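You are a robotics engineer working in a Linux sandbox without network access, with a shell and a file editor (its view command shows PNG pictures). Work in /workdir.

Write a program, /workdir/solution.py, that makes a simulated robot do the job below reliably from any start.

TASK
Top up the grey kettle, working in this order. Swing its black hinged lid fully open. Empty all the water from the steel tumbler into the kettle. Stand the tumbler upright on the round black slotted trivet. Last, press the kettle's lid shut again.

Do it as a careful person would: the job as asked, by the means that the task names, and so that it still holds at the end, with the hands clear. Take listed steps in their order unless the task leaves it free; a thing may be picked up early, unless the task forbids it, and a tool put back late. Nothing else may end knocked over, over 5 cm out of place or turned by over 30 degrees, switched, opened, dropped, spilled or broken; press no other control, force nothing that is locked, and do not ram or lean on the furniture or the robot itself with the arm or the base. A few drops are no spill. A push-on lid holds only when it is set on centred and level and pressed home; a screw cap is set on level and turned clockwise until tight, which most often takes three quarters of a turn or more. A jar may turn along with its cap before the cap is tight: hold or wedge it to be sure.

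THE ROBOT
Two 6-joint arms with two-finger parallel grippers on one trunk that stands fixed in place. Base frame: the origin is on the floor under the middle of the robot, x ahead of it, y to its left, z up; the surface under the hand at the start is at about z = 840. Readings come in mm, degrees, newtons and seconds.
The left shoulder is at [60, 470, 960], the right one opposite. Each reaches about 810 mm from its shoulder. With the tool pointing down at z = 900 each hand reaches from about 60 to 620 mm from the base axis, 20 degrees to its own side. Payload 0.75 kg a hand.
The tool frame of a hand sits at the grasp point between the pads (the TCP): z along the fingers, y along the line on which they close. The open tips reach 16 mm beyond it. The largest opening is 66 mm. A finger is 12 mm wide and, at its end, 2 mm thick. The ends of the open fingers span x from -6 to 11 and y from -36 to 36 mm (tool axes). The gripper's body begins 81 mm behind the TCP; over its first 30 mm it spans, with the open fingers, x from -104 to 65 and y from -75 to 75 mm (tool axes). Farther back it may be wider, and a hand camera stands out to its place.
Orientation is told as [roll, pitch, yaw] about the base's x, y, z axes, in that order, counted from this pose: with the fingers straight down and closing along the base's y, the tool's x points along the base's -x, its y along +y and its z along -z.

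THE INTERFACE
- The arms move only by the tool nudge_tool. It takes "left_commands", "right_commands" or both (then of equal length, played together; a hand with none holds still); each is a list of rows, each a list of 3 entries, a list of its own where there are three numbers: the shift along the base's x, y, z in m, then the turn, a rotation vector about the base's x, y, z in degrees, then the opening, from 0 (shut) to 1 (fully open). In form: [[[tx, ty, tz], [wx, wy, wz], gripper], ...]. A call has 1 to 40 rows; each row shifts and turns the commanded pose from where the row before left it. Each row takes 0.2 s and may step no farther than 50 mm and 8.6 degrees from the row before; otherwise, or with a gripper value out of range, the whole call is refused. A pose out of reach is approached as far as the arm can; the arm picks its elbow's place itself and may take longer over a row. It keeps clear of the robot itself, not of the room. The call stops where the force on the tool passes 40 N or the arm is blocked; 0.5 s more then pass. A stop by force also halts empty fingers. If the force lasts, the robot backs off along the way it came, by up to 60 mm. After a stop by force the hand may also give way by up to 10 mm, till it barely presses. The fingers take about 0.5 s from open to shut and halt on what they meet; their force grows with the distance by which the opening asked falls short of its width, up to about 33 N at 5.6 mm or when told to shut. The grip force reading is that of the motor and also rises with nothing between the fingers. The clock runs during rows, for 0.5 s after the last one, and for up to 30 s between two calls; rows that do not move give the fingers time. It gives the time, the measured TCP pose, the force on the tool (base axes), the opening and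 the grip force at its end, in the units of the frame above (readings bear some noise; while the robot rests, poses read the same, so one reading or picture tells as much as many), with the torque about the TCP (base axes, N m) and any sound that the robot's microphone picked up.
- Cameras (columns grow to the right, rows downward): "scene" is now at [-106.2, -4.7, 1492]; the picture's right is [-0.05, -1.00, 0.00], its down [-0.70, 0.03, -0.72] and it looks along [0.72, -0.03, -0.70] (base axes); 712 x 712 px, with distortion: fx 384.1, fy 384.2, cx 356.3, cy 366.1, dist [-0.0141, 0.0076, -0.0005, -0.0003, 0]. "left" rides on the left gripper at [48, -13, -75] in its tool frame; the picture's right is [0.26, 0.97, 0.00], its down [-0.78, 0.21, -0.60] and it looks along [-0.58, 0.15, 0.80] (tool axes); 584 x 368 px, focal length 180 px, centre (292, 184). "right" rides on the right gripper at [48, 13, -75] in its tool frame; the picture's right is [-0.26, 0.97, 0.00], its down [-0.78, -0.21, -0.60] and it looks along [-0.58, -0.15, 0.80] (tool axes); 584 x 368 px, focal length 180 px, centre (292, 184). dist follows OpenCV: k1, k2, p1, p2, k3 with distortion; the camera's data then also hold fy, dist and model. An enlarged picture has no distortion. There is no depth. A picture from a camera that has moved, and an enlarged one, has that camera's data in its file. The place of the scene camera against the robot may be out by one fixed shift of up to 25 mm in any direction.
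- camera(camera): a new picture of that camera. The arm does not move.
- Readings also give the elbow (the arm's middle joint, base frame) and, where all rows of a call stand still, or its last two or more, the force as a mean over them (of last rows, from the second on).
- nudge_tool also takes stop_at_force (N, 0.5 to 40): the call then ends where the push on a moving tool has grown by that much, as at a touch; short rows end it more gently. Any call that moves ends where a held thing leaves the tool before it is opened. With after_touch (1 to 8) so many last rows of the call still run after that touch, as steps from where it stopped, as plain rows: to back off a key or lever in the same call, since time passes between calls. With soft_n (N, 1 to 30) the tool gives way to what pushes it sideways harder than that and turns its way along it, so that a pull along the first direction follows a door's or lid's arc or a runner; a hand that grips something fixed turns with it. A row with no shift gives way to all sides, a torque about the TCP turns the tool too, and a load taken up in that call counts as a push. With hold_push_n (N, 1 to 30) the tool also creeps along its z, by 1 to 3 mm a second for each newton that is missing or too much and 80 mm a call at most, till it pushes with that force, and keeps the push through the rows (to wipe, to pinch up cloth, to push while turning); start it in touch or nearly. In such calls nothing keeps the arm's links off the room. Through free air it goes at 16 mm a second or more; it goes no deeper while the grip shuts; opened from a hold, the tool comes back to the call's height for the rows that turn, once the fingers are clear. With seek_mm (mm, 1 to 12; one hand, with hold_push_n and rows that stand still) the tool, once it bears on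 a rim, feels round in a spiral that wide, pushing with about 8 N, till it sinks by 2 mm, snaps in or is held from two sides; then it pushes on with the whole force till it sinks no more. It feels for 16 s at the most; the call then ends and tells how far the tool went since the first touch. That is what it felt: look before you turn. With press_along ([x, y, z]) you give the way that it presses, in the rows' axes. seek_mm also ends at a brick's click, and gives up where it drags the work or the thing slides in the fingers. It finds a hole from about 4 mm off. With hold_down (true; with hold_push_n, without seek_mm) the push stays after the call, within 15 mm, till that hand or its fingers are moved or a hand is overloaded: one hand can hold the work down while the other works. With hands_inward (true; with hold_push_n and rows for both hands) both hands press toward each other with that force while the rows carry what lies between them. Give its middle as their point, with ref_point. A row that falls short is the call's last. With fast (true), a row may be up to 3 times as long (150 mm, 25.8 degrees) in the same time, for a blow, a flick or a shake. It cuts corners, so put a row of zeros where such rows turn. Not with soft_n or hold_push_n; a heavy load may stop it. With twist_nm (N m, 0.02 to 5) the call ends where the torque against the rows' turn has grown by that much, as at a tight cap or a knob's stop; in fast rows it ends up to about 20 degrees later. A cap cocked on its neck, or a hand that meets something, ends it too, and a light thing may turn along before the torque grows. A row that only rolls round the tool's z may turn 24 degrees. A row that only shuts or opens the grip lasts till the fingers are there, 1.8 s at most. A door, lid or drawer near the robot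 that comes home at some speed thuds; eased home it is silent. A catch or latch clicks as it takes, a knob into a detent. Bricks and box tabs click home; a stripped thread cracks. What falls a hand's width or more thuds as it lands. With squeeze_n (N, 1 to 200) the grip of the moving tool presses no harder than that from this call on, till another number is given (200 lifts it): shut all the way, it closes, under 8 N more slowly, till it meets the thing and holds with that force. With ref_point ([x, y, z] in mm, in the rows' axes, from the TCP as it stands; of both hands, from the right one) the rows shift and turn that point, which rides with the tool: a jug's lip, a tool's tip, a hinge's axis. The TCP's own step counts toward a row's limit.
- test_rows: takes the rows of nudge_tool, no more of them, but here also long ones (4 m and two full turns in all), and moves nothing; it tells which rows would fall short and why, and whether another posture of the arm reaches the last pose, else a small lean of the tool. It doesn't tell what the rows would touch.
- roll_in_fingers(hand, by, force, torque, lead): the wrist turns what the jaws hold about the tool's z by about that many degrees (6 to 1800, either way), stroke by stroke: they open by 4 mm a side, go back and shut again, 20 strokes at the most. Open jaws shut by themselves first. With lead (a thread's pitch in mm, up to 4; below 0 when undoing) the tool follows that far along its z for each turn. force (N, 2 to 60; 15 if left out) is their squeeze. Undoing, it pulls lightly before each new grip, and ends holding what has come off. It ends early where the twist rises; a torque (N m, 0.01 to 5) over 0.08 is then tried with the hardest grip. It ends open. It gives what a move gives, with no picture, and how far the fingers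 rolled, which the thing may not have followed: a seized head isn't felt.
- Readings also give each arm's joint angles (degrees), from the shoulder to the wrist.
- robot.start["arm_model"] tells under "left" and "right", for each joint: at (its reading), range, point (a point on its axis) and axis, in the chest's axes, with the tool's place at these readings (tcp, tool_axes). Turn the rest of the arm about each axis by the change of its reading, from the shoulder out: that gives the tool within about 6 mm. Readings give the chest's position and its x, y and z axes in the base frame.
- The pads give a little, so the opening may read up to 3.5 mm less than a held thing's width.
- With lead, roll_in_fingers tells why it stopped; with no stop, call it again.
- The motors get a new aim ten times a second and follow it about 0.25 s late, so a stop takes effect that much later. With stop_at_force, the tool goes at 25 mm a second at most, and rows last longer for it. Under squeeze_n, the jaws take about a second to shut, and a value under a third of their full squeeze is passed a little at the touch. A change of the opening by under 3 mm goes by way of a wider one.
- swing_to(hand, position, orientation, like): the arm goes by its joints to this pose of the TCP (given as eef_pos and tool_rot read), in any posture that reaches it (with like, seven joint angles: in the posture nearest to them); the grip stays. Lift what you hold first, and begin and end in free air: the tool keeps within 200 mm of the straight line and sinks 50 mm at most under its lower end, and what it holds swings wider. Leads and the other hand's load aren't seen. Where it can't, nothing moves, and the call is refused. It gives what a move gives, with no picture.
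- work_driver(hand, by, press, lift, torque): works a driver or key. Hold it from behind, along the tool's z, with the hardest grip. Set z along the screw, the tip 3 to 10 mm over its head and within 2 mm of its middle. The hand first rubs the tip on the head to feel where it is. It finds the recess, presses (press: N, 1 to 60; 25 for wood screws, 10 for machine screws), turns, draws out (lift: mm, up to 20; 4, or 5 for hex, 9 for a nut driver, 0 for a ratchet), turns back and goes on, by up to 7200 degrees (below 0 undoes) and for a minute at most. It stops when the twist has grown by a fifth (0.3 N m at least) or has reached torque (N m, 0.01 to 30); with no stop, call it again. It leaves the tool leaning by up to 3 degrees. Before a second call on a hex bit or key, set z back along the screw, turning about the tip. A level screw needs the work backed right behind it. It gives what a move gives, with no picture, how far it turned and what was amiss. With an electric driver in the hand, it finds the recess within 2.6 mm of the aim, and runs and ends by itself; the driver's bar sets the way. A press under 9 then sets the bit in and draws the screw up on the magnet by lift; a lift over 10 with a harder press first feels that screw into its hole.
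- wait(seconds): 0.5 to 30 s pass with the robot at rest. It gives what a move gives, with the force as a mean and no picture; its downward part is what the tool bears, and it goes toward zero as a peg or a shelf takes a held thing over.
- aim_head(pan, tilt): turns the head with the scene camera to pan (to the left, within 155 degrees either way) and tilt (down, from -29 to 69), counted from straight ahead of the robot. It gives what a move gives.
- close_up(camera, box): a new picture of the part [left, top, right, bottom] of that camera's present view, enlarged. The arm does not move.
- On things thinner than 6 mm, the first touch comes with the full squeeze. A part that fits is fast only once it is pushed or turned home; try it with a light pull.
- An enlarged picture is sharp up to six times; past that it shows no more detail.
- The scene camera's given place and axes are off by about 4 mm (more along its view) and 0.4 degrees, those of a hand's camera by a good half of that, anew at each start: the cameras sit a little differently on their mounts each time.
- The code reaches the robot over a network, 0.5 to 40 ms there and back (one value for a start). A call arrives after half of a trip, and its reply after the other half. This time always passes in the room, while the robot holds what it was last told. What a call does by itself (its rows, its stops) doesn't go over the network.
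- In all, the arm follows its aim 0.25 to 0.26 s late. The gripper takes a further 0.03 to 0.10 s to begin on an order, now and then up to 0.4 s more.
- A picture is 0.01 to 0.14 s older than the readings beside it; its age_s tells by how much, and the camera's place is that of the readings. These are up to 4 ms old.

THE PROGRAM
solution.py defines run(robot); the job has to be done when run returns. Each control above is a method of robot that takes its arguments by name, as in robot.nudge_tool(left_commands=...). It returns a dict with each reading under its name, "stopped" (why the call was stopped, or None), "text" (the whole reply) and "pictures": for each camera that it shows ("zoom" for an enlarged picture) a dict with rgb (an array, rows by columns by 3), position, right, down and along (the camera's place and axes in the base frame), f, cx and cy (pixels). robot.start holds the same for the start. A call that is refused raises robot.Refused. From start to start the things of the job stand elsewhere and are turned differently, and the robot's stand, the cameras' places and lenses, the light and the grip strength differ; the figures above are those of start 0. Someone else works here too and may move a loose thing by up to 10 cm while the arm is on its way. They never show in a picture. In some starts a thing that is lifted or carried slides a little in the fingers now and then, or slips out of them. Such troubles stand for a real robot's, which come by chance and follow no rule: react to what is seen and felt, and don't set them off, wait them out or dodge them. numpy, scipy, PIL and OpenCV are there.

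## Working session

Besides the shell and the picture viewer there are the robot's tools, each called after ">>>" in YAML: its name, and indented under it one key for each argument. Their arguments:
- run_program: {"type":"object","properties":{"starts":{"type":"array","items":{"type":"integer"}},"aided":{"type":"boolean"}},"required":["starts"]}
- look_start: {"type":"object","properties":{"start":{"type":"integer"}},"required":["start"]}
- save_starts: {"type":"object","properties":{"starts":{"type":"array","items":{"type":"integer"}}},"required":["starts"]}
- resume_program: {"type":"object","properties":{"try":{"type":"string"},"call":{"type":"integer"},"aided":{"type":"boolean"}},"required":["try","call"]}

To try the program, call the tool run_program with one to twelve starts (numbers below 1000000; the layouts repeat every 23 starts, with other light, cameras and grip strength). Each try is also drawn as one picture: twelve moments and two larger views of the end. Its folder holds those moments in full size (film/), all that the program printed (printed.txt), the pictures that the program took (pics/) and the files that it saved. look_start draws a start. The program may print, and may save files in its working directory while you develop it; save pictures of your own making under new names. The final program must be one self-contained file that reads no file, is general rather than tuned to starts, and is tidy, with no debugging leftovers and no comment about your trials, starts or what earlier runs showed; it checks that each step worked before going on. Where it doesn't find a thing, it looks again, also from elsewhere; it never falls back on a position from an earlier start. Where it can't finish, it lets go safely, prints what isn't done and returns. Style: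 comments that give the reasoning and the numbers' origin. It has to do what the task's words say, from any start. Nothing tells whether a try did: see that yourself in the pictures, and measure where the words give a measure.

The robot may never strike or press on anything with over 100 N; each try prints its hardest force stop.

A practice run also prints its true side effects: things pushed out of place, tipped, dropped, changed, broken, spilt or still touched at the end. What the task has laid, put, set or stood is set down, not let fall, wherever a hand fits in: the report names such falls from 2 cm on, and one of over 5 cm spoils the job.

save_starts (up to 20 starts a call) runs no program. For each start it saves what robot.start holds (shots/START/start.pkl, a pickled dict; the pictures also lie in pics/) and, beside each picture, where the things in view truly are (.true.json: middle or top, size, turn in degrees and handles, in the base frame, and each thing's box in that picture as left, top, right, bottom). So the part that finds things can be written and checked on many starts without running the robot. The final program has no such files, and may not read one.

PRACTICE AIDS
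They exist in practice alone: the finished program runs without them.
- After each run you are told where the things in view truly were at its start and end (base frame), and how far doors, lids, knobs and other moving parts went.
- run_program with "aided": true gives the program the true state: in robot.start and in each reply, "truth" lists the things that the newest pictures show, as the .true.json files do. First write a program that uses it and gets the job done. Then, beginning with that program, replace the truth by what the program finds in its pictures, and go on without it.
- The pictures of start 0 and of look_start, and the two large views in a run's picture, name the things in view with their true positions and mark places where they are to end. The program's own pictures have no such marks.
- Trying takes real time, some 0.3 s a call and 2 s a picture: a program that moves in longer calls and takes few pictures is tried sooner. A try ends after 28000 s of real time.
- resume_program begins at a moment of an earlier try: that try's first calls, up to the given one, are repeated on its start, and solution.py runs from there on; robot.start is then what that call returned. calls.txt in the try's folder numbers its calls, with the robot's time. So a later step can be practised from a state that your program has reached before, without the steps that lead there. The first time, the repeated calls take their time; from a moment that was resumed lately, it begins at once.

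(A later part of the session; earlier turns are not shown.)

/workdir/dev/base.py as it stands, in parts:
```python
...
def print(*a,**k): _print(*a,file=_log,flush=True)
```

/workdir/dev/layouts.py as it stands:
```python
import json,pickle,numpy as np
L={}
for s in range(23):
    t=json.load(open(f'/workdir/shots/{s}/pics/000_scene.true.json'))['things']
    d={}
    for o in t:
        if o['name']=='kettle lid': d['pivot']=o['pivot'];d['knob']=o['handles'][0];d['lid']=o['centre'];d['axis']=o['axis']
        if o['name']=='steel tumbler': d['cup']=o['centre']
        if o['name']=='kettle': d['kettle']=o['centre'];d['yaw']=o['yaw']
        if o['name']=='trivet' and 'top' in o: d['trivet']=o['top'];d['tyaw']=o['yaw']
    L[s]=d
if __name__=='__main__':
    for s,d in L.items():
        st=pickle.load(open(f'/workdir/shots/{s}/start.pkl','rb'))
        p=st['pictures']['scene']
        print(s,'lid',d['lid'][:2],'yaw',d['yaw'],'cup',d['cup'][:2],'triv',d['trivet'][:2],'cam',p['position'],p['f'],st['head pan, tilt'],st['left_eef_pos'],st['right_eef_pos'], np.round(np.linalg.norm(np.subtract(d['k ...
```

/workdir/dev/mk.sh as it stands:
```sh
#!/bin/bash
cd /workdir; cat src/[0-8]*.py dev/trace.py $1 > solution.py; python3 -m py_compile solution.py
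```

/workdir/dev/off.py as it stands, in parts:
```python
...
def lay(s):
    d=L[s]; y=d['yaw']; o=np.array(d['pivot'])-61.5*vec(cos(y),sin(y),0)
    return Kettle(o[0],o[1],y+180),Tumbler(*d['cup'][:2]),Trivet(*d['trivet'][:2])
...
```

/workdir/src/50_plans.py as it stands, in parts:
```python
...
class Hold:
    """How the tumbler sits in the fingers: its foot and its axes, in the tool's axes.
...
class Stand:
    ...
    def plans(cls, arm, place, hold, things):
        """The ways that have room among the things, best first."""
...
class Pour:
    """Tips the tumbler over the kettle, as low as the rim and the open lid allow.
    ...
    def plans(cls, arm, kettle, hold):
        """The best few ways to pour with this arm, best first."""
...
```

View /workdir/runs/037_start87/film.png

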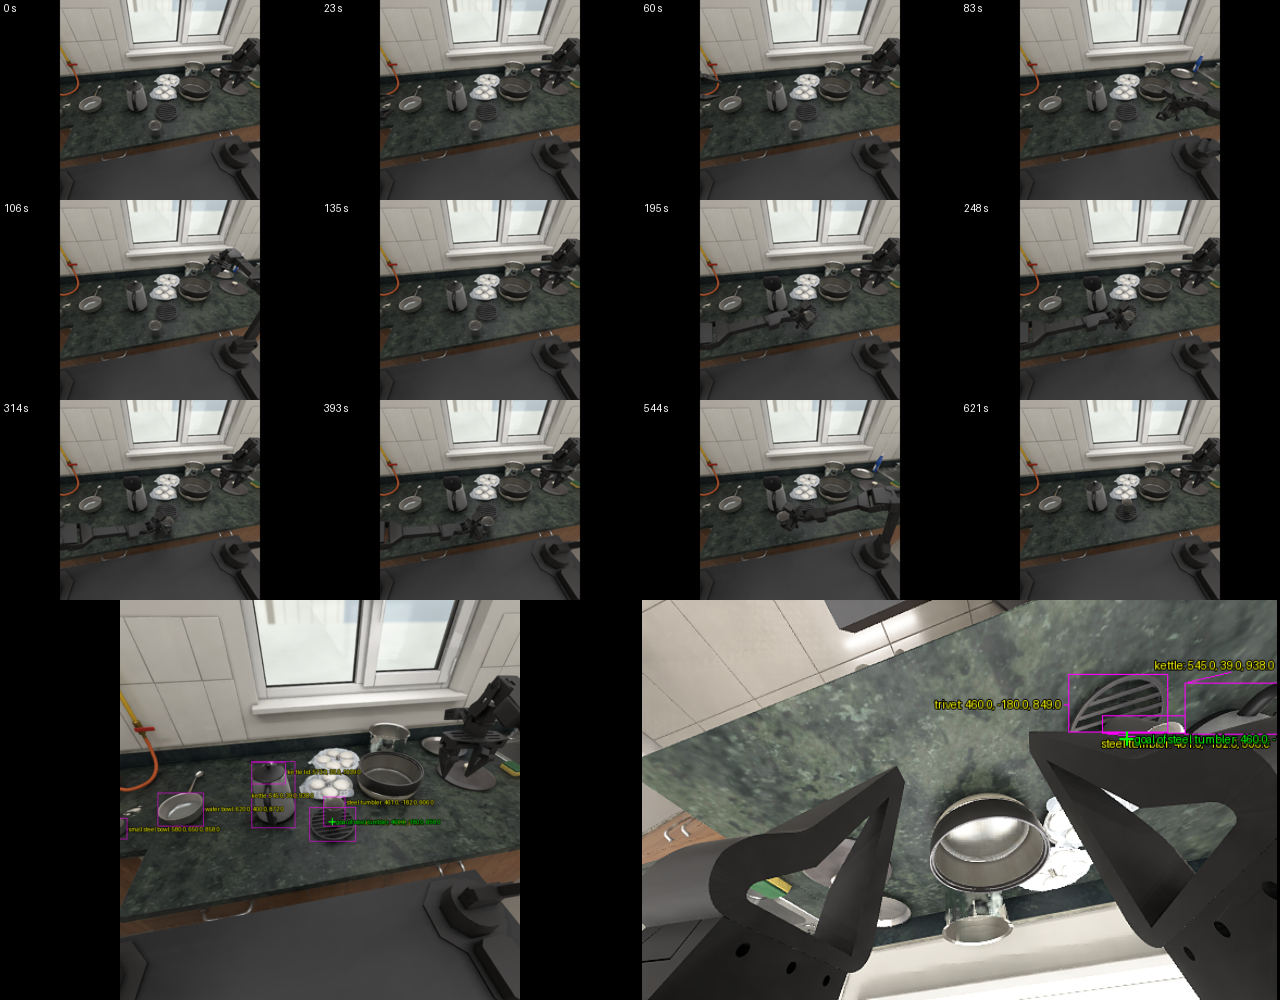

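```bash
cd /workdir && cat dev/s1.py | head -40; cat > dev/s2.py <<'EOF'
exec(open('/workdir/dev/off.py').read())
rng=np.random.default_rng(0)
holds=[Hold()]+[Hold(7+rng.uniform(-6,5),36+rng.uniform(-3,12),28+rng.uniform(-8,12)) for _ in range(7)]
print([h.numbers[:3].round().tolist() for h in holds])
for s in map(int,sys.argv[1:]):
    k,c,t=lay(s); k.lid=82; t0=time.process_time()
    out=[]
    for a in arms:
        row=[]
        for h in holds:
            p=Pour.plans(a,k,h); row.append(round(float(p[0].cost),1) if p else '-')
            if h is holds[0] and not p: break
        out.append((a.side,row))
    print(s,k.place[:2],round(k.heading%360),out,round(time.process_time()-t0),flush=True)
EOF
(python3 dev/s2.py 0 1 2 3 4 5 6 7 8 9 10 11 > /tmp/a.txt & python3 dev/s2.py 12 13 14 15 16 17 18 19 20 21 22 > /tmp/b.txt; wait); cat /tmp/a.txt /tmp/b.txt
```

```text
exec(open('/workdir/dev/off.py').read())
import re
L_=open('runs/033_start69/log.txt').read(); err=np.array(eval(re.findall(r'errors (\[.*\])',L_)[-1])); Calibration(arms).use(err)
arm=arms[1]; M=[m for m in pickle.load(open('runs/033_start69/moves.pkl','rb')) if m['n']<=221]; arm.q=M[-1]['q']
k=Kettle(518.4,25.2,294.1,82.1)
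p=Pour(arm,67.2,157.2,0.,np.array([13.,-14,0]),np.array([114.0, 109.5, 101.0, 85.9, 71.0, 66.0, 59.8, 52.5, 53.4, 53.4, 52.5, 50.8]))
for h in ([8.9,34.9,28,.4],[9.5,34.7,27.3,.9]):
    arm.hold=Hold(*h); poses=p.poses(k,arm.hold,p.TILTS[p.TILTS>=45]); q=np.vstack([arm.q,arm.joint_path(*poses,near=arm.q)])[:,None]
    print(q[[0,1,-2,-1],0],strain(q),gap(arm,q[1:],arm.hold.body(),[k]))
[[7.0, 36.0, 28.0], [8.0, 37.0, 21.0], [1.0, 45.0, 38.0], [8.0, 44.0, 31.0], [11.0, 45.0, 20.0], [10.0, 34.0, 35.0], [3.0, 46.0, 31.0], [4.0, 39.0, 21.0]]
0 [444.6  20.3] 279 [('left', [3.3, 3.3, 4.7, 4.3, 3.3, 4.5, 4.3, 3.2]), ('right', [1.6, 1.2, 1.8, 1.6, 1.3, 1.8, 1.4, 1.1])] 5
1 [496.2  77.9] 153 [('left', [0.6, 1.2, 1.2, 0.9, 1.3, 1.4, 0.8, 1.2]), ('right', [3.3, 2.7, 4.3, 3.5, 2.6, 4.2, 3.3, 2.3])] 4
2 [412.2  59.1] 207 [('left', [1.6, 1.6, 1.9, 1.7, 1.6, 2.0, 1.5, 1.6]), ('right', [1.2, 1.1, 1.3, 1.2, 1.1, 1.3, 1.2, 1.1])] 5
3 [520.7  37.4] 280 [('left', [4.3, 3.5, 5.8, 5.5, 3.7, 6.3, 4.6, 3.0]), ('right', [1.9, 1.4, 3.0, 2.4, 1.5, 3.1, 2.1, 1.2])] 4
4 [464.4  49.1] 262 [('left', [2.2, 2.0, 3.1, 2.3, 2.0, 2.5, 2.3, 1.9]), ('right', [1.3, 1.1, 1.7, 1.3, 1.1, 1.7, 1.2, 1.1])] 4
5 [511.3  35.8] 226 [('left', [1.9, 2.1, 2.1, 1.9, 2.1, 2.0, 1.8, 2.0]), ('right', [1.5, 1.6, 2.2, 1.7, 1.6, 2.1, 1.5, 1.5])] 4
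6 [466.7 106.4] 125 [('left', [0.8, 1.3, 1.2, 0.9, 1.2, 1.2, 0.8, 1.3]), ('right', [5.2, 4.1, '-', 4.5, 4.2, 5.5, 4.2, 3.4])] 4
7 [548.1  36.7] 104 [('left', [1.1, 1.1, 1.7, 1.0, 1.1, 1.8, 0.9, 1.1]), ('right', [5.2, 4.3, '-', '-', 4.2, '-', 6.6, 3.8])] 3
8 [597.7 120.3] 329 [('left', [6.4, 5.6, 8.3, 7.0, 5.6, 8.3, 6.5, 5.4]), ('right', ['-'])] 1
9 [498.7 145.6] 266 [('left', [2.3, 2.1, 2.5, 2.1, 2.0, 2.5, 2.1, 2.0]), ('right', ['-'])] 2
10 [554.3  97. ] 205 [('left', [1.7, 1.5, 1.8, 1.7, 1.5, 1.7, 1.6, 1.3]), ('right', ['-'])] 2
11 [520.6 222.9] 165 [('left', [0.9, 1.3, 1.0, 0.9, 1.3, 1.1, 0.8, 1.3]), ('right', ['-'])] 2
[[7.0, 36.0, 28.0], [8.0, 37.0, 21.0], [1.0, 45.0, 38.0], [8.0, 44.0, 31.0], [11.0, 45.0, 20.0], [10.0, 34.0, 35.0], [3.0, 46.0, 31.0], [4.0, 39.0, 21.0]]
12 [542.1 101.5] 271 [('left', [2.4, 2.0, 3.2, 2.6, 2.0, 3.2, 2.4, 2.0]), ('right', [7.6, 3.0, '-', '-', 3.6, '-', '-', 2.6])] 3
13 [630.9 180. ] 217 [('left', [1.7, 1.8, 2.1, 1.8, 1.7, 2.1, 1.7, 1.5]), ('right', ['-'])] 2
14 [618.5 206.4] 303 [('left', [4.4, 3.6, 5.3, 5.1, 3.9, 5.9, 4.7, 3.6]), ('right', ['-'])] 2
15 [446.6  55.7] 265 [('left', [2.4, 2.2, 3.1, 2.6, 2.1, 2.9, 2.9, 2.0]), ('right', [1.1, 1.1, 1.7, 1.0, 1.1, 1.7, 1.0, 1.1])] 4
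16 [395.7  34.6] 281 [('left', [3.3, 3.2, 4.1, 3.6, 3.2, 4.1, 3.3, 3.1]), ('right', [1.1, 1.1, 1.7, 1.5, 1.2, 1.7, 1.4, 1.0])] 5
17 [354.   84.6] 214 [('left', [1.8, 1.6, 2.0, 1.8, 1.7, 2.1, 1.7, 1.5]), ('right', [1.1, 1.1, 1.3, 1.1, 1.1, 1.2, 1.1, 1.0])] 5
18 [577.2  34.6] 354 [('left', [7.5, 5.0, '-', 8.8, 6.0, '-', 8.1, 4.8]), ('right', ['-'])] 1
19 [434.1  77.3] 118 [('left', [0.8, 1.1, 1.2, 0.9, 1.2, 1.1, 0.8, 1.1]), ('right', [2.8, 2.3, 3.9, 3.1, 2.3, 3.8, 3.0, 2.2])] 4
20 [442.8  88.4] 212 [('left', [1.6, 1.6, 1.9, 1.7, 1.6, 2.0, 1.5, 1.6]), ('right', [1.3, 1.1, 2.3, 1.7, 1.1, 2.1, 1.6, 1.1])] 4
21 [505.4  49. ] 157 [('left', [0.6, 1.2, 1.4, 1.0, 1.2, 1.4, 0.8, 1.1]), ('right', [2.3, 2.1, 3.3, 2.7, 2.0, 3.2, 2.4, 1.8])] 3
22 [530.2  89. ] 200 [('left', [1.1, 1.6, 1.8, 1.5, 1.6, 1.7, 1.6, 1.4]), ('right', [3.5, 2.0, '-', 4.8, 2.2, '-', 4.2, 1.8])] 3
```

```bash
cd /workdir && grep -H '! moved' runs/0[12]*/log.txt runs/03[0-2]*/log.txt runs/0[12]*/printed.txt 2>/dev/null | cut -c1-190 | tail -30; echo; grep -H "INJECT" runs/033_*/log.txt | cut -c1-160
```

```text
runs/021_start18/log.txt:   ! moved 154 nudge_tool steel tumbler [ -2. -10.  14.] yaw -147.0 -178.0 nearest tcp 47 t 203.8
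runs/021_start18/log.txt:   ! moved 155 nudge_tool steel tumbler [ -9. -23.  19.] yaw -178.0 83.0 nearest tcp 51 t 208.7
runs/021_start19/log.txt:   ! moved 115 nudge_tool kettle [ 4. -1.  0.] yaw -62.0 -67.0 nearest tcp 176 t 147.0
runs/023_start30/log.txt:   ! moved 137 nudge_tool kettle [ 1. -3.  0.] yaw -76.0 -78.0 nearest tcp 175 t 155.0
runs/023_start35/log.txt:   ! moved 233 nudge_tool kettle [-3.  3.  0.] yaw 91.0 94.0 nearest tcp 196 t 294.0
runs/025_start41/log.txt:   ! moved 150 nudge_tool kettle [3. 1. 0.] yaw 174.0 172.0 nearest tcp 194 t 190.4
runs/025_start41/log.txt:   ! moved 214 swing_to steel tumbler [ 66. -30.   0.] yaw -151.0 -151.0 nearest tcp 126 t 301.1
runs/029_start18/log.txt:   ! moved 231 swing_to steel tumbler [ -6. -58.   0.] yaw -153.0 -153.0 nearest tcp 91 t 326.5
runs/029_start18/log.txt:   ! moved 232 swing_to steel tumbler [ -2. -31.   0.] yaw -153.0 -152.0 nearest tcp 94 t 327.2
runs/029_start61/log.txt:   ! moved 229 nudge_tool kettle [-4. -3.  0.] yaw 85.0 87.0 nearest tcp 174 t 327.6
runs/030_start1/log.txt:   ! moved 154 nudge_tool steel tumbler [ 3. -5.  0.] yaw 88.0 99.0 nearest tcp 51 t 189.5
runs/030_start21/log.txt:   ! moved 146 nudge_tool steel tumbler [1. 3. 0.] yaw -34.0 -35.0 nearest tcp 47 t 188.1
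runs/030_start4/log.txt:   ! moved 149 nudge_tool steel tumbler [-4.  1.  0.] yaw -31.0 -40.0 nearest tcp 53 t 184.9
runs/030_start61/log.txt:   ! moved 146 nudge_tool steel tumbler [5. 1. 0.] yaw -29.0 -26.0 nearest tcp 53 t 182.4

runs/033_start69/log.txt:INJECT {'swivel', 'trivet', 'pour'}
runs/033_start69/log.txt:INJECT pour [10.2 54.4]
runs/033_start69/log.txt:INJECT swivel shows, late False [ -5. -20.  16.   0.]
runs/033_start69/log.txt:INJECT trivet [ 6.6 31.5]
runs/033_start70/log.txt:INJECT {'pour', 'swivel', 'trivet'}
runs/033_start70/log.txt:INJECT pour [-2.3 65.2]
runs/033_start70/log.txt:INJECT swivel shows, late True [ -5. -10. -14.   0.]
runs/033_start70/log.txt:INJECT trivet [61.5 28.1]
runs/033_start72/log.txt:INJECT {'swivel', 'trivet', 'pour'}
runs/033_start72/log.txt:INJECT pour [31.3 -1.3]
runs/033_start72/log.txt:INJECT swivel shows, late True [ -5. -10. -14.   0.]
runs/033_start72/log.txt:INJECT trivet [23.5 85.5]
runs/033_start75/log.txt:INJECT {'swivel', 'trivet', 'pour'}
runs/033_start75/log.txt:INJECT pour [-63.2  23.2]
runs/033_start75/log.txt:INJECT swivel shows, late False [ -5. -10. -14.   0.]
runs/033_start75/log.txt:INJECT trivet [61.8 68.3]
runs/033_start76/log.txt:INJECT {'swivel', 'trivet', 'pour'}
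runs/033_start76/log.txt:INJECT pour [81.6 35. ]
runs/033_start76/log.txt:INJECT swivel shows, late True [ -5. -10. -14.   0.]
runs/033_start76/log.txt:INJECT trivet [42.7 65.2]
runs/033_start78/log.txt:INJECT {'pour', 'trivet', 'swivel'}
runs/033_start78/log.txt:INJECT pour [ 61.  -48.8]
runs/033_start78/log.txt:INJECT swivel shows, late False [ -5. -10. -14.   0.]
runs/033_start78/log.txt:INJECT trivet [17.1 69.7]
runs/033_start80/log.txt:INJECT {'swivel', 'pour', 'trivet'}
runs/033_start80/log.txt:INJECT pour [-60.6 -40.4]
runs/033_start80/log.txt:INJECT swivel shows, late False [ -5. -20.  16.   0.]
runs/033_start80/log.txt:INJECT trivet [-13.4  33.4]
runs/033_start84/log.txt:INJECT {'pour', 'trivet', 'swivel'}
runs/033_start84/log.txt:INJECT pour [-62.4  51. ]
runs/033_start84/log.txt:INJECT swivel shows, late True [ -5. -20.  16.   0.]
runs/033_start84/log.txt:INJECT trivet [-37.7  -9.9]
runs/033_start87/log.txt:INJECT {'pour', 'swivel', 'trivet'}
runs/033_start87/log.txt:INJECT pour [ 33.5 -60.4]
runs/033_start89/log.txt:INJECT {'pour', 'swivel', 'trivet'}
runs/033_start89/log.txt:INJECT pour [  7.5 -92.9]
runs/033_start89/log.txt:INJECT swivel shows, late True [ -5. -10. -14.   0.]
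```

```bash
cd /workdir && (cat dev/inject.py; echo "KINDS=['open','shut','pour','cup','trivet','slip','swivel']") > /tmp/x.py; dev/mk.sh /tmp/x.py; tail -3 runs/033_start69/solution.py
```

```text
    Job.fetch=f2; Job.set_aside=a2
    _run2(robot)
KINDS=['swivel','pour','trivet']
```

```bash
cd /workdir && (cat dev/inject.py; echo "KINDS=['swivel','pour','trivet']") > /tmp/x.py; dev/mk.sh /tmp/x.py
```

```text
(no output)
```

>>> run_program:
  starts: [69,89,87,61]
  aided: true

```text
start 69: the program ran to its end; ended at 358 s after 260 calls; force stops 0; side effects: none; picture: runs/038_start69/film.png
truly, at the start (base frame, mm): kettle lid middle [444.0, 23.0, 1039.0], turned to -0.0 degrees (shut 0.0, open 82.0); steel tumbler middle [264.0, 50.0, 888.0], turned -94.0 degrees; kettle middle [440.0, 51.0, 938.0], turned 99.0 degrees; trivet top [470.0, -235.0, 858.0], turned 88.0 degrees; trivet middle [470.0, -235.0, 849.0], turned 88.0 degrees; water bowl middle [620.0, 400.0, 872.0], turned -90.0 degrees
truly, at the end (base frame, mm): kettle lid middle [444.0, 23.0, 1039.0], turned to -0.0 degrees (shut 0.0, open 82.0); steel tumbler middle [470.0, -232.0, 906.0], turned -132.0 degrees; kettle middle [440.0, 51.0, 938.0], turned 99.0 degrees; trivet top [470.0, -235.0, 858.0], turned 88.0 degrees; trivet middle [470.0, -235.0, 849.0], turned 88.0 degrees; water bowl middle [620.0, 400.0, 872.0], turned -90.0 degrees; small steel bowl middle [580.0, 650.0, 858.0], turned -90.0 degrees
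truly, parts that move: kettle lid turns from 0 (shut) to 82 (open) degrees: -0 at the start, -0 to 82 on the way, -0 at the end; kettle switch turns from 0 (shut) to 14 (open) degrees: -0 at the start, -0 to -0 on the way, 0 at the end; top drawer slides from 0 (shut) to 465 (open) mm: 0 at the start, 0 to 0 on the way, 0 at the end; right burner knob turns from 0 (shut) to 170 (open) degrees: 0 at the start, 0 to 0 on the way, 0 at the end; gas cock turns from 0 (shut) to 90 (open) degrees: -0 at the start, -0 to -0 on the way, -0 at the end; second drawer slides from 0 (shut) to 465 (open) mm: 0 at the start, 0 to 0 on the way, 0 at the end
Setback: there is no level way for the tumbler
Setback: the tumbler has slid in the fingers
Setback: the trivet is not where it was
Done.

start 89: the program ran to its end; ended at 319 s after 246 calls; force stops 0; side effects: none; picture: runs/038_start89/film.png
truly, at the start (base frame, mm): kettle lid middle [446.0, 91.0, 1039.0], turned to -0.0 degrees (shut 0.0, open 82.0); steel tumbler middle [287.0, -81.0, 888.0], turned -180.0 degrees; kettle middle [470.0, 106.0, 938.0], turned 32.0 degrees; trivet top [420.0, -232.0, 858.0], turned 2.0 degrees; trivet middle [420.0, -232.0, 849.0], turned 2.0 degrees; water bowl middle [620.0, 400.0, 872.0], turned -90.0 degrees
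truly, at the end (base frame, mm): kettle lid middle [446.0, 92.0, 1039.0], turned to -0.0 degrees (shut 0.0, open 82.0); steel tumbler middle [420.0, -230.0, 906.0], turned 117.0 degrees; kettle middle [470.0, 106.0, 938.0], turned 31.0 degrees; trivet top [420.0, -232.0, 858.0], turned 2.0 degrees; trivet middle [420.0, -232.0, 849.0], turned 2.0 degrees; water bowl middle [620.0, 400.0, 872.0], turned -90.0 degrees; small steel bowl middle [580.0, 650.0, 858.0], turned -90.0 degrees
truly, parts that move: kettle lid turns from 0 (shut) to 82 (open) degrees: -0 at the start, -0 to 81.9 on the way, -0 at the end; kettle switch turns from 0 (shut) to 14 (open) degrees: -0 at the start, -0 to -0 on the way, 0 at the end; top drawer slides from 0 (shut) to 465 (open) mm: 0 at the start, 0 to 0 on the way, 0 at the end; right burner knob turns from 0 (shut) to 170 (open) degrees: 0 at the start, 0 to 0 on the way, 0 at the end; gas cock turns from 0 (shut) to 90 (open) degrees: -0 at the start, -0 to -0 on the way, -0 at the end
Setback: the trivet is not where it was
Done.

start 87: the program ran to its end; ended at 362 s after 259 calls; force stops 0; side effects: none; picture: runs/038_start87/film.png
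truly, at the start (base frame, mm): kettle lid middle [574.0, 35.0, 1039.0], turned to -0.0 degrees (shut 0.0, open 82.0); steel tumbler middle [287.0, -67.0, 888.0], turned -156.0 degrees; kettle middle [546.0, 38.0, 938.0], turned 174.0 degrees; trivet top [460.0, -180.0, 858.0], turned -90.0 degrees; water bowl middle [620.0, 400.0, 872.0], turned -90.0 degrees; trivet middle [460.0, -180.0, 849.0], turned -90.0 degrees; small steel bowl middle [580.0, 650.0, 858.0], turned -90.0 degrees
truly, at the end (base frame, mm): kettle lid middle [574.0, 35.0, 1039.0], turned to -0.0 degrees (shut 0.0, open 82.0); steel tumbler middle [460.0, -179.0, 906.0], turned -174.0 degrees; kettle middle [546.0, 39.0, 938.0], turned 173.0 degrees; trivet top [460.0, -180.0, 858.0], turned -90.0 degrees; water bowl middle [620.0, 400.0, 872.0], turned -90.0 degrees; small steel bowl middle [580.0, 650.0, 858.0], turned -90.0 degrees; trivet middle [460.0, -180.0, 849.0], turned -90.0 degrees
truly, parts that move: kettle lid turns from 0 (shut) to 82 (open) degrees: -0 at the start, -0 to 81.9 on the way, -0 at the end; kettle switch turns from 0 (shut) to 14 (open) degrees: -0 at the start, -0 to -0 on the way, 0 at the end; top drawer slides from 0 (shut) to 465 (open) mm: 0 at the start, 0 to 0 on the way, 0 at the end; gas cock turns from 0 (shut) to 90 (open) degrees: -0 at the start, -0 to -0 on the way, -0 at the end; right burner knob turns from 0 (shut) to 170 (open) degrees: 0 at the start, 0 to 0 on the way, 0 at the end; second drawer slides from 0 (shut) to 465 (open) mm: 0 at the start, 0 to 0 on the way, 0 at the end
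Setback: neither arm can bring the tumbler there
Done.

start 61: the program ran to its end; ended at 356 s after 260 calls; force stops 0; side effects: none; picture: runs/038_start61/film.png
truly, at the start (base frame, mm): kettle lid middle [446.0, 59.0, 1039.0], turned to -0.0 degrees (shut 0.0, open 82.0); steel tumbler middle [362.0, -110.0, 888.0], turned -26.0 degrees; kettle middle [449.0, 87.0, 938.0], turned 85.0 degrees; trivet top [399.0, -296.0, 858.0], turned 83.0 degrees; trivet middle [399.0, -296.0, 849.0], turned 83.0 degrees; small steel bowl middle [580.0, 600.0, 858.0], turned -90.0 degrees; water bowl middle [620.0, 350.0, 872.0], turned -90.0 degrees
truly, at the end (base frame, mm): kettle lid middle [446.0, 59.0, 1039.0], turned to -0.0 degrees (shut 0.0, open 82.0); steel tumbler middle [400.0, -294.0, 906.0], turned 20.0 degrees; kettle middle [449.0, 87.0, 938.0], turned 85.0 degrees; trivet top [399.0, -296.0, 858.0], turned 83.0 degrees; trivet middle [399.0, -296.0, 849.0], turned 83.0 degrees; small steel bowl middle [580.0, 600.0, 858.0], turned -90.0 degrees; water bowl middle [620.0, 350.0, 872.0], turned -90.0 degrees
truly, parts that move: kettle lid turns from 0 (shut) to 82 (open) degrees: -0 at the start, -0 to 82 on the way, -0 at the end; top drawer slides from 0 (shut) to 465 (open) mm: 0 at the start, 0 to 0 on the way, 0 at the end; kettle switch turns from 0 (shut) to 14 (open) degrees: -0 at the start, -0 to -0 on the way, 0 at the end; right burner knob turns from 0 (shut) to 170 (open) degrees: 0 at the start, 0 to 0 on the way, 0 at the end; gas cock turns from 0 (shut) to 90 (open) degrees: -0 at the start, -0 to -0 on the way, -0 at the end; second drawer slides from 0 (shut) to 465 (open) mm: 0 at the start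, 0 to 0 on the way, 0 at the end
Setback: the kettle is not where it was
Setback: the tumbler has slid in the fingers
Setback: the trivet is not where it was
Done.
```

```bash
cd /workdir && for s in 69 89; do echo "== $s"; grep -v '^    settle' runs/038_start$s/log.txt | grep -v grain | sed -n '/INJECT pour/,/> shut_lid/p' | cut -c1-200 | head -48; done
```

```text
== 69
INJECT pour [-30.3  10. ]
> empty_tumbler call 128 t 162.6
> fetch   call 128 t 162.6
> pick_up Stand{'arm': 'right', 'place': [267.3, 50.6, 840.0], 'heading': 68.4, 'cost': 0.0} call 128 t 162.6
      q Tumbler [267.3  50.6 840. ] 0.54 
  confirm 133  cup [267.3  50.6 840. ] (err [3.3 0.6 0.5] tilt 0)
      q Tumbler [267.3  50.6 840. ] 0.54 
      q Tumbler [266.5  50.9 840.3] 0.85 hand
  confirm 137 right cup [266.5  50.9 840.3] (err [2.5 0.9 0.8] tilt 0)
  hold 143 [ 2. 26. 14.  0.] open 54.7 tilt 14.5 err [ 8.5 -1.5 12.6] true tilt 1
<  fetch Pour{'arm': 'right', 'heading': 54.4, 'way': 129.4, 'drift': 0.0, 'aim': [6.0, 0.0, 0.0], 'heights': [114.0, 109.4, 100.6, 83.6, 74.1, 59.8, 49.7, 38.0, 30.6, 25.0, 25.0, 25.0], 'cost': 1.1}
      q Kettle [445.9  19.9 840. ] 0.39 
  confirm 144  kettle [445.9  19.9 840. ] h279.2 lid82.1 (err [ 1.3 -0.3  0. ] h0.2 lid82.0)
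<! empty_tumbler raised Setback('there is no level way for the tumbler') call 144
  hold 145 [ 2. 26. 14.  0.] open 54.7 tilt 14.8 err [ 8.3 -1.1 12.4] true tilt 1
  hold 147 [ 2. 26. 14.  0.] open 54.7 tilt 0.8 err [ 9.5  1.5 11.4] true tilt 13
      q Kettle [449.1  20.5 840. ] 0.51 
      q Trivet [ 473.1 -234.6  840. ] 0.79 
  look 149 kettle [449.1  20.5 840. ] h279.2 lid82.1 (err [4.5 0.3 0. ] h0.2 lid82.0) trivet [ 473.1 -234.6  840. ] (err [3.1 0.4]) cpu 0.7
> empty_tumbler call 149 t 201.5
> fetch   call 149 t 201.5
<  fetch Pour{'arm': 'right', 'heading': 41.6, 'way': 131.6, 'drift': 25.0, 'aim': [6.0, 0.0, 0.0], 'heights': [114.0, 109.5, 100.2, 92.0, 88.6, 75.1, 61.9, 51.5, 50.9, 63.9, 78.3, 92.7], 'cost': 1.6}
      q Kettle [449.1  20.5 840. ] 0.51 
  confirm 150  kettle [449.1  20.5 840. ] h279.2 lid82.1 (err [4.5 0.3 0. ] h0.2 lid82.0)
  hold 151 [ 2. 26. 14.  0.] open 55.0 tilt 0.9 err [ 9.4 -0.2 11.9] true tilt 15
> tip_out Pour{'arm': 'right', 'heading': 41.6, 'way': 131.6, 'drift': 25.0, 'aim': [6.0, 0.0, 0.0], 'heights': [114.0, 109.5, 100.2, 92.0, 88.6, 75.1, 61.9, 51.5, 50.9, 63.9, 78.3, 92.7], 'cost': 1.6
      q Kettle [449.1  20.5 840. ] 0.5 
  confirm 152  kettle [449.1  20.5 840. ] h279.2 lid82.1 (err [4.5 0.3 0. ] h0.2 lid82.0)
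INJECT swivel shows, late True [ -5. -10. -14.   0.]
      q Tumbler [ 540.8  -50.2 1081.1] 0.6 hand
  hold 155 [ 6.9 35.8 26.8  1.1] open 55.0 tilt 46.6 err [ 1.2 -2.6 -0.9] true tilt 47
      q Kettle [449.1  20.5 840. ] 0.51 
  confirm 156  kettle [449.1  20.5 840. ] h279.2 lid82.1 (err [4.5 0.3 0. ] h0.2 lid82.0)
<! tip_out raised Setback('the tumbler has slid in the fingers') call 157
<! empty_tumbler raised Setback('the tumbler has slid in the fingers') call 157
      q Tumbler [ 460.7  -59.5 1052.9] 0.54 hand
  hold 160 [ 6.2 35.1 27.1  1.1] open 55.0 tilt 13.9 err [ 2.9 -1.6  0.3] true tilt 14
      q Tumbler [ 470.3 -471.4 1085.3] 0.54 hand
  hold 164 [ 5.4 35.1 27.1  1.5] open 55.0 tilt 0.2 err [ 3.4 -0.3  0.8] true tilt 0
      q Kettle [449.3  20.4 840. ] 0.51 
      q Trivet [ 473.1 -234.6  840. ] 0.79 
  look 166 kettle [449.3  20.4 840. ] h279.2 lid82.1 (err [4.7 0.2 0. ] h0.2 lid82.0) trivet [ 473.1 -234.6  840. ] (err [3.1 0.4]) cpu 1.0
> empty_tumbler call 166 t 230.0
> fetch   call 166 t 230.0
<  fetch Pour{'arm': 'right', 'heading': 41.6, 'way': 116.6, 'drift': 25.0, 'aim': [6.0, 0.0, 0.0], 'heights': [114.0, 109.4, 100.6, 83.0, 71.0, 59.2, 50.1, 40.1, 52.0, 59.8, 71.7, 75.4], 'cost': 1.5}
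      q Kettle [449.3  20.4 840. ] 0.51 
  confirm 167  kettle [449.3  20.4 840. ] h279.2 lid82.1 (err [4.7 0.2 0. ] h0.2 lid82.0)
      q Tumbler [ 443.5  -65.8 1061.3] 0.58 hand
== 89
INJECT pour [ 24.6 -23.5]
> empty_tumbler call 129 t 159.5
> fetch   call 129 t 159.5
> pick_up Stand{'arm': 'right', 'place': [284.3, -80.9, 840.0], 'heading': 60.1, 'cost': 0.5} call 129 t 159.5
      q Tumbler [284.3 -80.9 840. ] 0.5 
  confirm 133  cup [284.3 -80.9 840. ] (err [-2.7  0.1  0.5] tilt 0)
      q Tumbler [284.3 -80.9 840. ] 0.51 
      q Tumbler [285.  -80.6 840.3] 0.69 hand
  confirm 137 right cup [285.  -80.6 840.3] (err [-2.   0.4  0.8] tilt 0)
  hold 142 [ 2. 26. 14.  0.] open 55.7 tilt 14.2 err [ 6.9  2.  14.6] true tilt 1
<  fetch Pour{'arm': 'right', 'heading': 63.0, 'way': -42.0, 'drift': 0.0, 'aim': [6.0, 0.0, 0.0], 'heights': [114.0, 109.4, 108.2, 106.2, 108.4, 102.6, 89.8, 85.3, 82.4, 96.0, 96.2, 96.9], 'cost': 2.
      q Kettle [440.7  90.1 840. ] 0.67 
  confirm 143  kettle [440.7  90.1 840. ] h211.3 lid81.5 (err [-2.6  0.8  0. ] h0.3 lid81.9)
INJECT swivel shows, late False [ -5. -10. -14.   0.]
      q Tumbler [ 374.2   86.3 1043.8] 0.48 hand
  hold 146 [ 8.  38.  27.8  0. ] open 55.7 tilt 13.7 err [-1.1  2.6  1.2] true tilt 14
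> tip_out Pour{'arm': 'right', 'heading': 63.0, 'way': -42.0, 'drift': 0.0, 'aim': [6.0, 0.0, 0.0], 'heights': [114.0, 109.4, 108.2, 106.2, 108.4, 102.6, 89.8, 85.3, 82.4, 96.0, 96.2, 96.9], 'cost': 2
      q Kettle [441.   90.1 840. ] 0.74 
  confirm 147  kettle [441.   90.1 840. ] h211.3 lid81.5 (err [-2.3  0.8  0. ] h0.3 lid81.9)
      q Tumbler [ 357.9  158.9 1106.6] 0.55 hand
  hold 150 [ 7.6 38.  28.2  0. ] open 55.7 tilt 44.5 err [-0.7  3.2 -1.2] true tilt 45
      q Kettle [441.6  90.4 840. ] 0.73 
  confirm 151  kettle [441.6  90.4 840. ] h211.3 lid81.5 (err [-1.7  1.1  0. ] h0.3 lid81.9)
      q Tumbler [ 370.3  148.1 1200.1] 0.47 hand
  hold 157 [ 7.3 37.6 28.8  0. ] open 55.3 tilt 108.0 err [-1.3  0.6 -2.8] true tilt 108
INJECT trivet [-30.5  31.5]
> fetch   call 158 t 215.1
<  fetch Stand{'arm': 'right', 'place': [387.6, -199.9, 858.0], 'heading': 3.6, 'cost': 0.7}
> put_down Stand{'arm': 'right', 'place': [387.6, -199.9, 858.0], 'heading': 3.6, 'cost': 0.7} call 158 t 215.1
      q Tumbler [ 386.8 -199.9  912.9] 0.56 hand
  hold 164 [ 6.5 38.  28.4  1.1] open 55.3 tilt 0.5 err [-0.8 -0.1  0.4] true tilt 1
      q Trivet [ 397.7 -220.9  840. ] 0.3 
      q Trivet [ 397.8 -220.9  840. ] 0.3 
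<! confirm raised Setback('the trivet is not where it was') call 173
<! put_down raised Setback('the trivet is not where it was') call 173
      q Tumbler [ 385.8 -201.3  913.2] 0.56 hand
  hold 176 [ 7.5 37.5 27.7  0.7] open 55.3 tilt 1.3 err [-2.2 -0.1  0.6] true tilt 1
      q Tumbler [ 470.6 -470.9 1085.9] 0.53 hand
  hold 180 [ 7.1 37.5 27.8  1.1] open 55.3 tilt 0.7 err [-0.9  0.3  0.4] true tilt 1
      q Kettle [440.7  90.1 840. ] 0.68 
      q Trivet [ 397.4 -217.9  840. ] 0.31 
      q Trivet [ 418.3 -231.5  840. ] 0.76 
  look 185 kettle [440.7  90.1 840. ] h211.3 lid81.5 (err [-2.6  0.8  0. ] h0.3 lid81.8) trivet [ 418.3 -231.5  840. ] (err [-1.7  0.5]) cpu 1.5
> fetch   call 185 t 234.5
<  fetch Stand{'arm': 'right', 'place': [418.3, -231.5, 858.0], 'heading': -2.3, 'cost': 0.7}
> put_down Stand{'arm': 'right', 'place': [418.3, -231.5, 858.0], 'heading': -2.3, 'cost': 0.7} call 185 t 234.5
   ! refused 186 swing_to it found no way there; nothing moved
   ! off the path right q [ 25.9  -8.2 122.9  42.1 -13.3 -25.6] meant [ 26.4  -7.4 123.6  43.8 -13.6 -27.4] tcp error [ 1.1 -1.7 12.2] call 187
```

```bash
cd /workdir && grep -B8 -A14 '! moved 214' runs/025_start41/log.txt | cut -c1-220; echo ......; grep -B8 -A14 '! moved 231' runs/029_start18/log.txt | cut -c1-220; grep -H '! moved' runs/03[3-8]*/log.txt | cut -c1-170
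```

```text
    settle left calls 5 e 124 left [-0.5  0.6 -2.7] 0.2 z [ 0.  -0.5  1.7 -3.5  4.5 -2.7] BAD
<  lower True
      q Kettle [588.1  32.4 840. ] 0.62 
      grain [ 465.9 -182.   858. ] 0.4
      q Trivet [ 464.8 -182.   840. ] 0.56 
      q Tumbler [308.4  33.5 840. ] 0.54 
  look 211 kettle [588.1  32.4 840. ] h351.3 lid79.4 (err [ 7.2 -2.   0. ] h-0.7 lid81.8) trivet [ 464.8 -182.   840. ] (err [ 4.8 -2. ]) cup [308.4  33.5 840. ] (err [ 6.4 -0.5  0.5] tilt 0) cpu 0.7
> pick_up Stand{'arm': 'right', 'place': [308.4, 33.5, 840.0], 'heading': 64.0, 'cost': 0.0} call 211 t 294.4
   ! moved 214 swing_to steel tumbler [ 66. -30.   0.] yaw -151.0 -151.0 nearest tcp 126 t 301.1
      q Tumbler [302.4  19.1 840. ] 0.05 
      q Tumbler [302.7  19.1 840. ] 0.05 
      q Tumbler [373.9   3.1 840. ] 0.49 
<! confirm raised Setback('the tumbler is not where it was') call 218
<! pick_up raised Setback('the tumbler is not where it was') call 218
<! fetch raised Setback('the tumbler is not where it was') call 218
      q Kettle [588.1  32.4 840. ] 0.62 
      grain [ 465.9 -182.   858. ] 0.4
      q Trivet [ 464.8 -182.   840. ] 0.56 
      q Tumbler [374.2   3.1 840. ] 0.5 
  look 224 kettle [588.1  32.4 840. ] h351.3 lid79.4 (err [ 7.2 -2.   0. ] h-0.7 lid81.8) trivet [ 464.8 -182.   840. ] (err [ 4.8 -2. ]) cup [374.2   3.1 840. ] (err [ 6.2 -0.9  0.5] tilt 0) cpu 0.7
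> fetch   call 224 t 306.6
> pick_up Stand{'arm': 'right', 'place': [374.2, 3.1, 840.0], 'heading': 56.6, 'cost': 0.0} call 224 t 306.6
      q Tumbler [374.2   3.1 840. ] 0.5 
......
      grain [ 481.3 -229.1  858. ] 0.3
      q Trivet [ 480.1 -229.1  840. ] 0.04 
      grain [690.2 427.8 858. ] 0.05
      grain [ 465.3 -182.8  858. ] 0.4
      q Trivet [ 464.2 -182.8  840. ] 0.58 
      q Tumbler [311.6 -52.5 840. ] 0.47 
  look 228 kettle [585.   31.4 840. ] h353.5 lid79.3 (err [ 7.8 -3.2  0. ] h-0.5 lid81.9) trivet [ 464.2 -182.8  840. ] (err [ 4.2 -2.8]) cup [311.6 -52.5 840. ] (err [ 5.6 -1.5  0.5] tilt 0) cpu 1.2
> pick_up Stand{'arm': 'right', 'place': [311.6, -52.5, 840.0], 'heading': 59.3, 'cost': 0.0} call 228 t 319.4
   ! moved 231 swing_to steel tumbler [ -6. -58.   0.] yaw -153.0 -153.0 nearest tcp 91 t 326.5
   ! moved 232 swing_to steel tumbler [ -2. -31.   0.] yaw -153.0 -152.0 nearest tcp 94 t 327.2
      q Tumbler [325.8 -69.8 840. ] 0.05 
      q Tumbler [325.8 -69.8 840. ] 0.05 
      q Tumbler [ 658.6 -205.5  840. ] 0.17 
      q Tumbler [ 302.  -141.3  840. ] 0.55 
<! confirm raised Setback('the tumbler is not where it was') call 237
<! pick_up raised Setback('the tumbler is not where it was') call 237
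<! fetch raised Setback('the tumbler is not where it was') call 237
      q Kettle [584.9  31.4 840. ] 0.6 
      grain [ 465.3 -182.8  858. ] 0.4
      q Trivet [ 464.2 -182.8  840. ] 0.55 
      q Tumbler [ 302.4 -141.3  840. ] 0.51 
  look 244 kettle [584.9  31.4 840. ] h353.5 lid79.2 (err [ 7.7 -3.2  0. ] h-0.5 lid81.9) trivet [ 464.2 -182.8  840. ] (err [ 4.2 -2.8]) cup [ 302.4 -141.3  840. ] (err [ 4.4 -1.3  0.5] tilt 0) cpu 0.8
> fetch   call 244 t 333.3
runs/033_start69/log.txt:   ! moved 147 nudge_tool kettle [62.  1.  0.] yaw 100.0 114.0 nearest tcp 161 t 191.9
runs/033_start76/log.txt:   ! moved 147 nudge_tool kettle [ 4. -3.  0.] yaw -78.0 -74.0 nearest tcp 209 t 189.9
runs/033_start87/log.txt:   ! moved 162 nudge_tool steel tumbler [-3.  8. -3.] yaw -158.0 -159.0 nearest tcp 123 t 213.3
```

```bash
cd /workdir && (cat dev/inject.py; echo "KINDS=['open','shut','pour','cup','trivet','out','swivel']") > /tmp/x.py; dev/mk.sh /tmp/x.py
```

```text
(no output)
```

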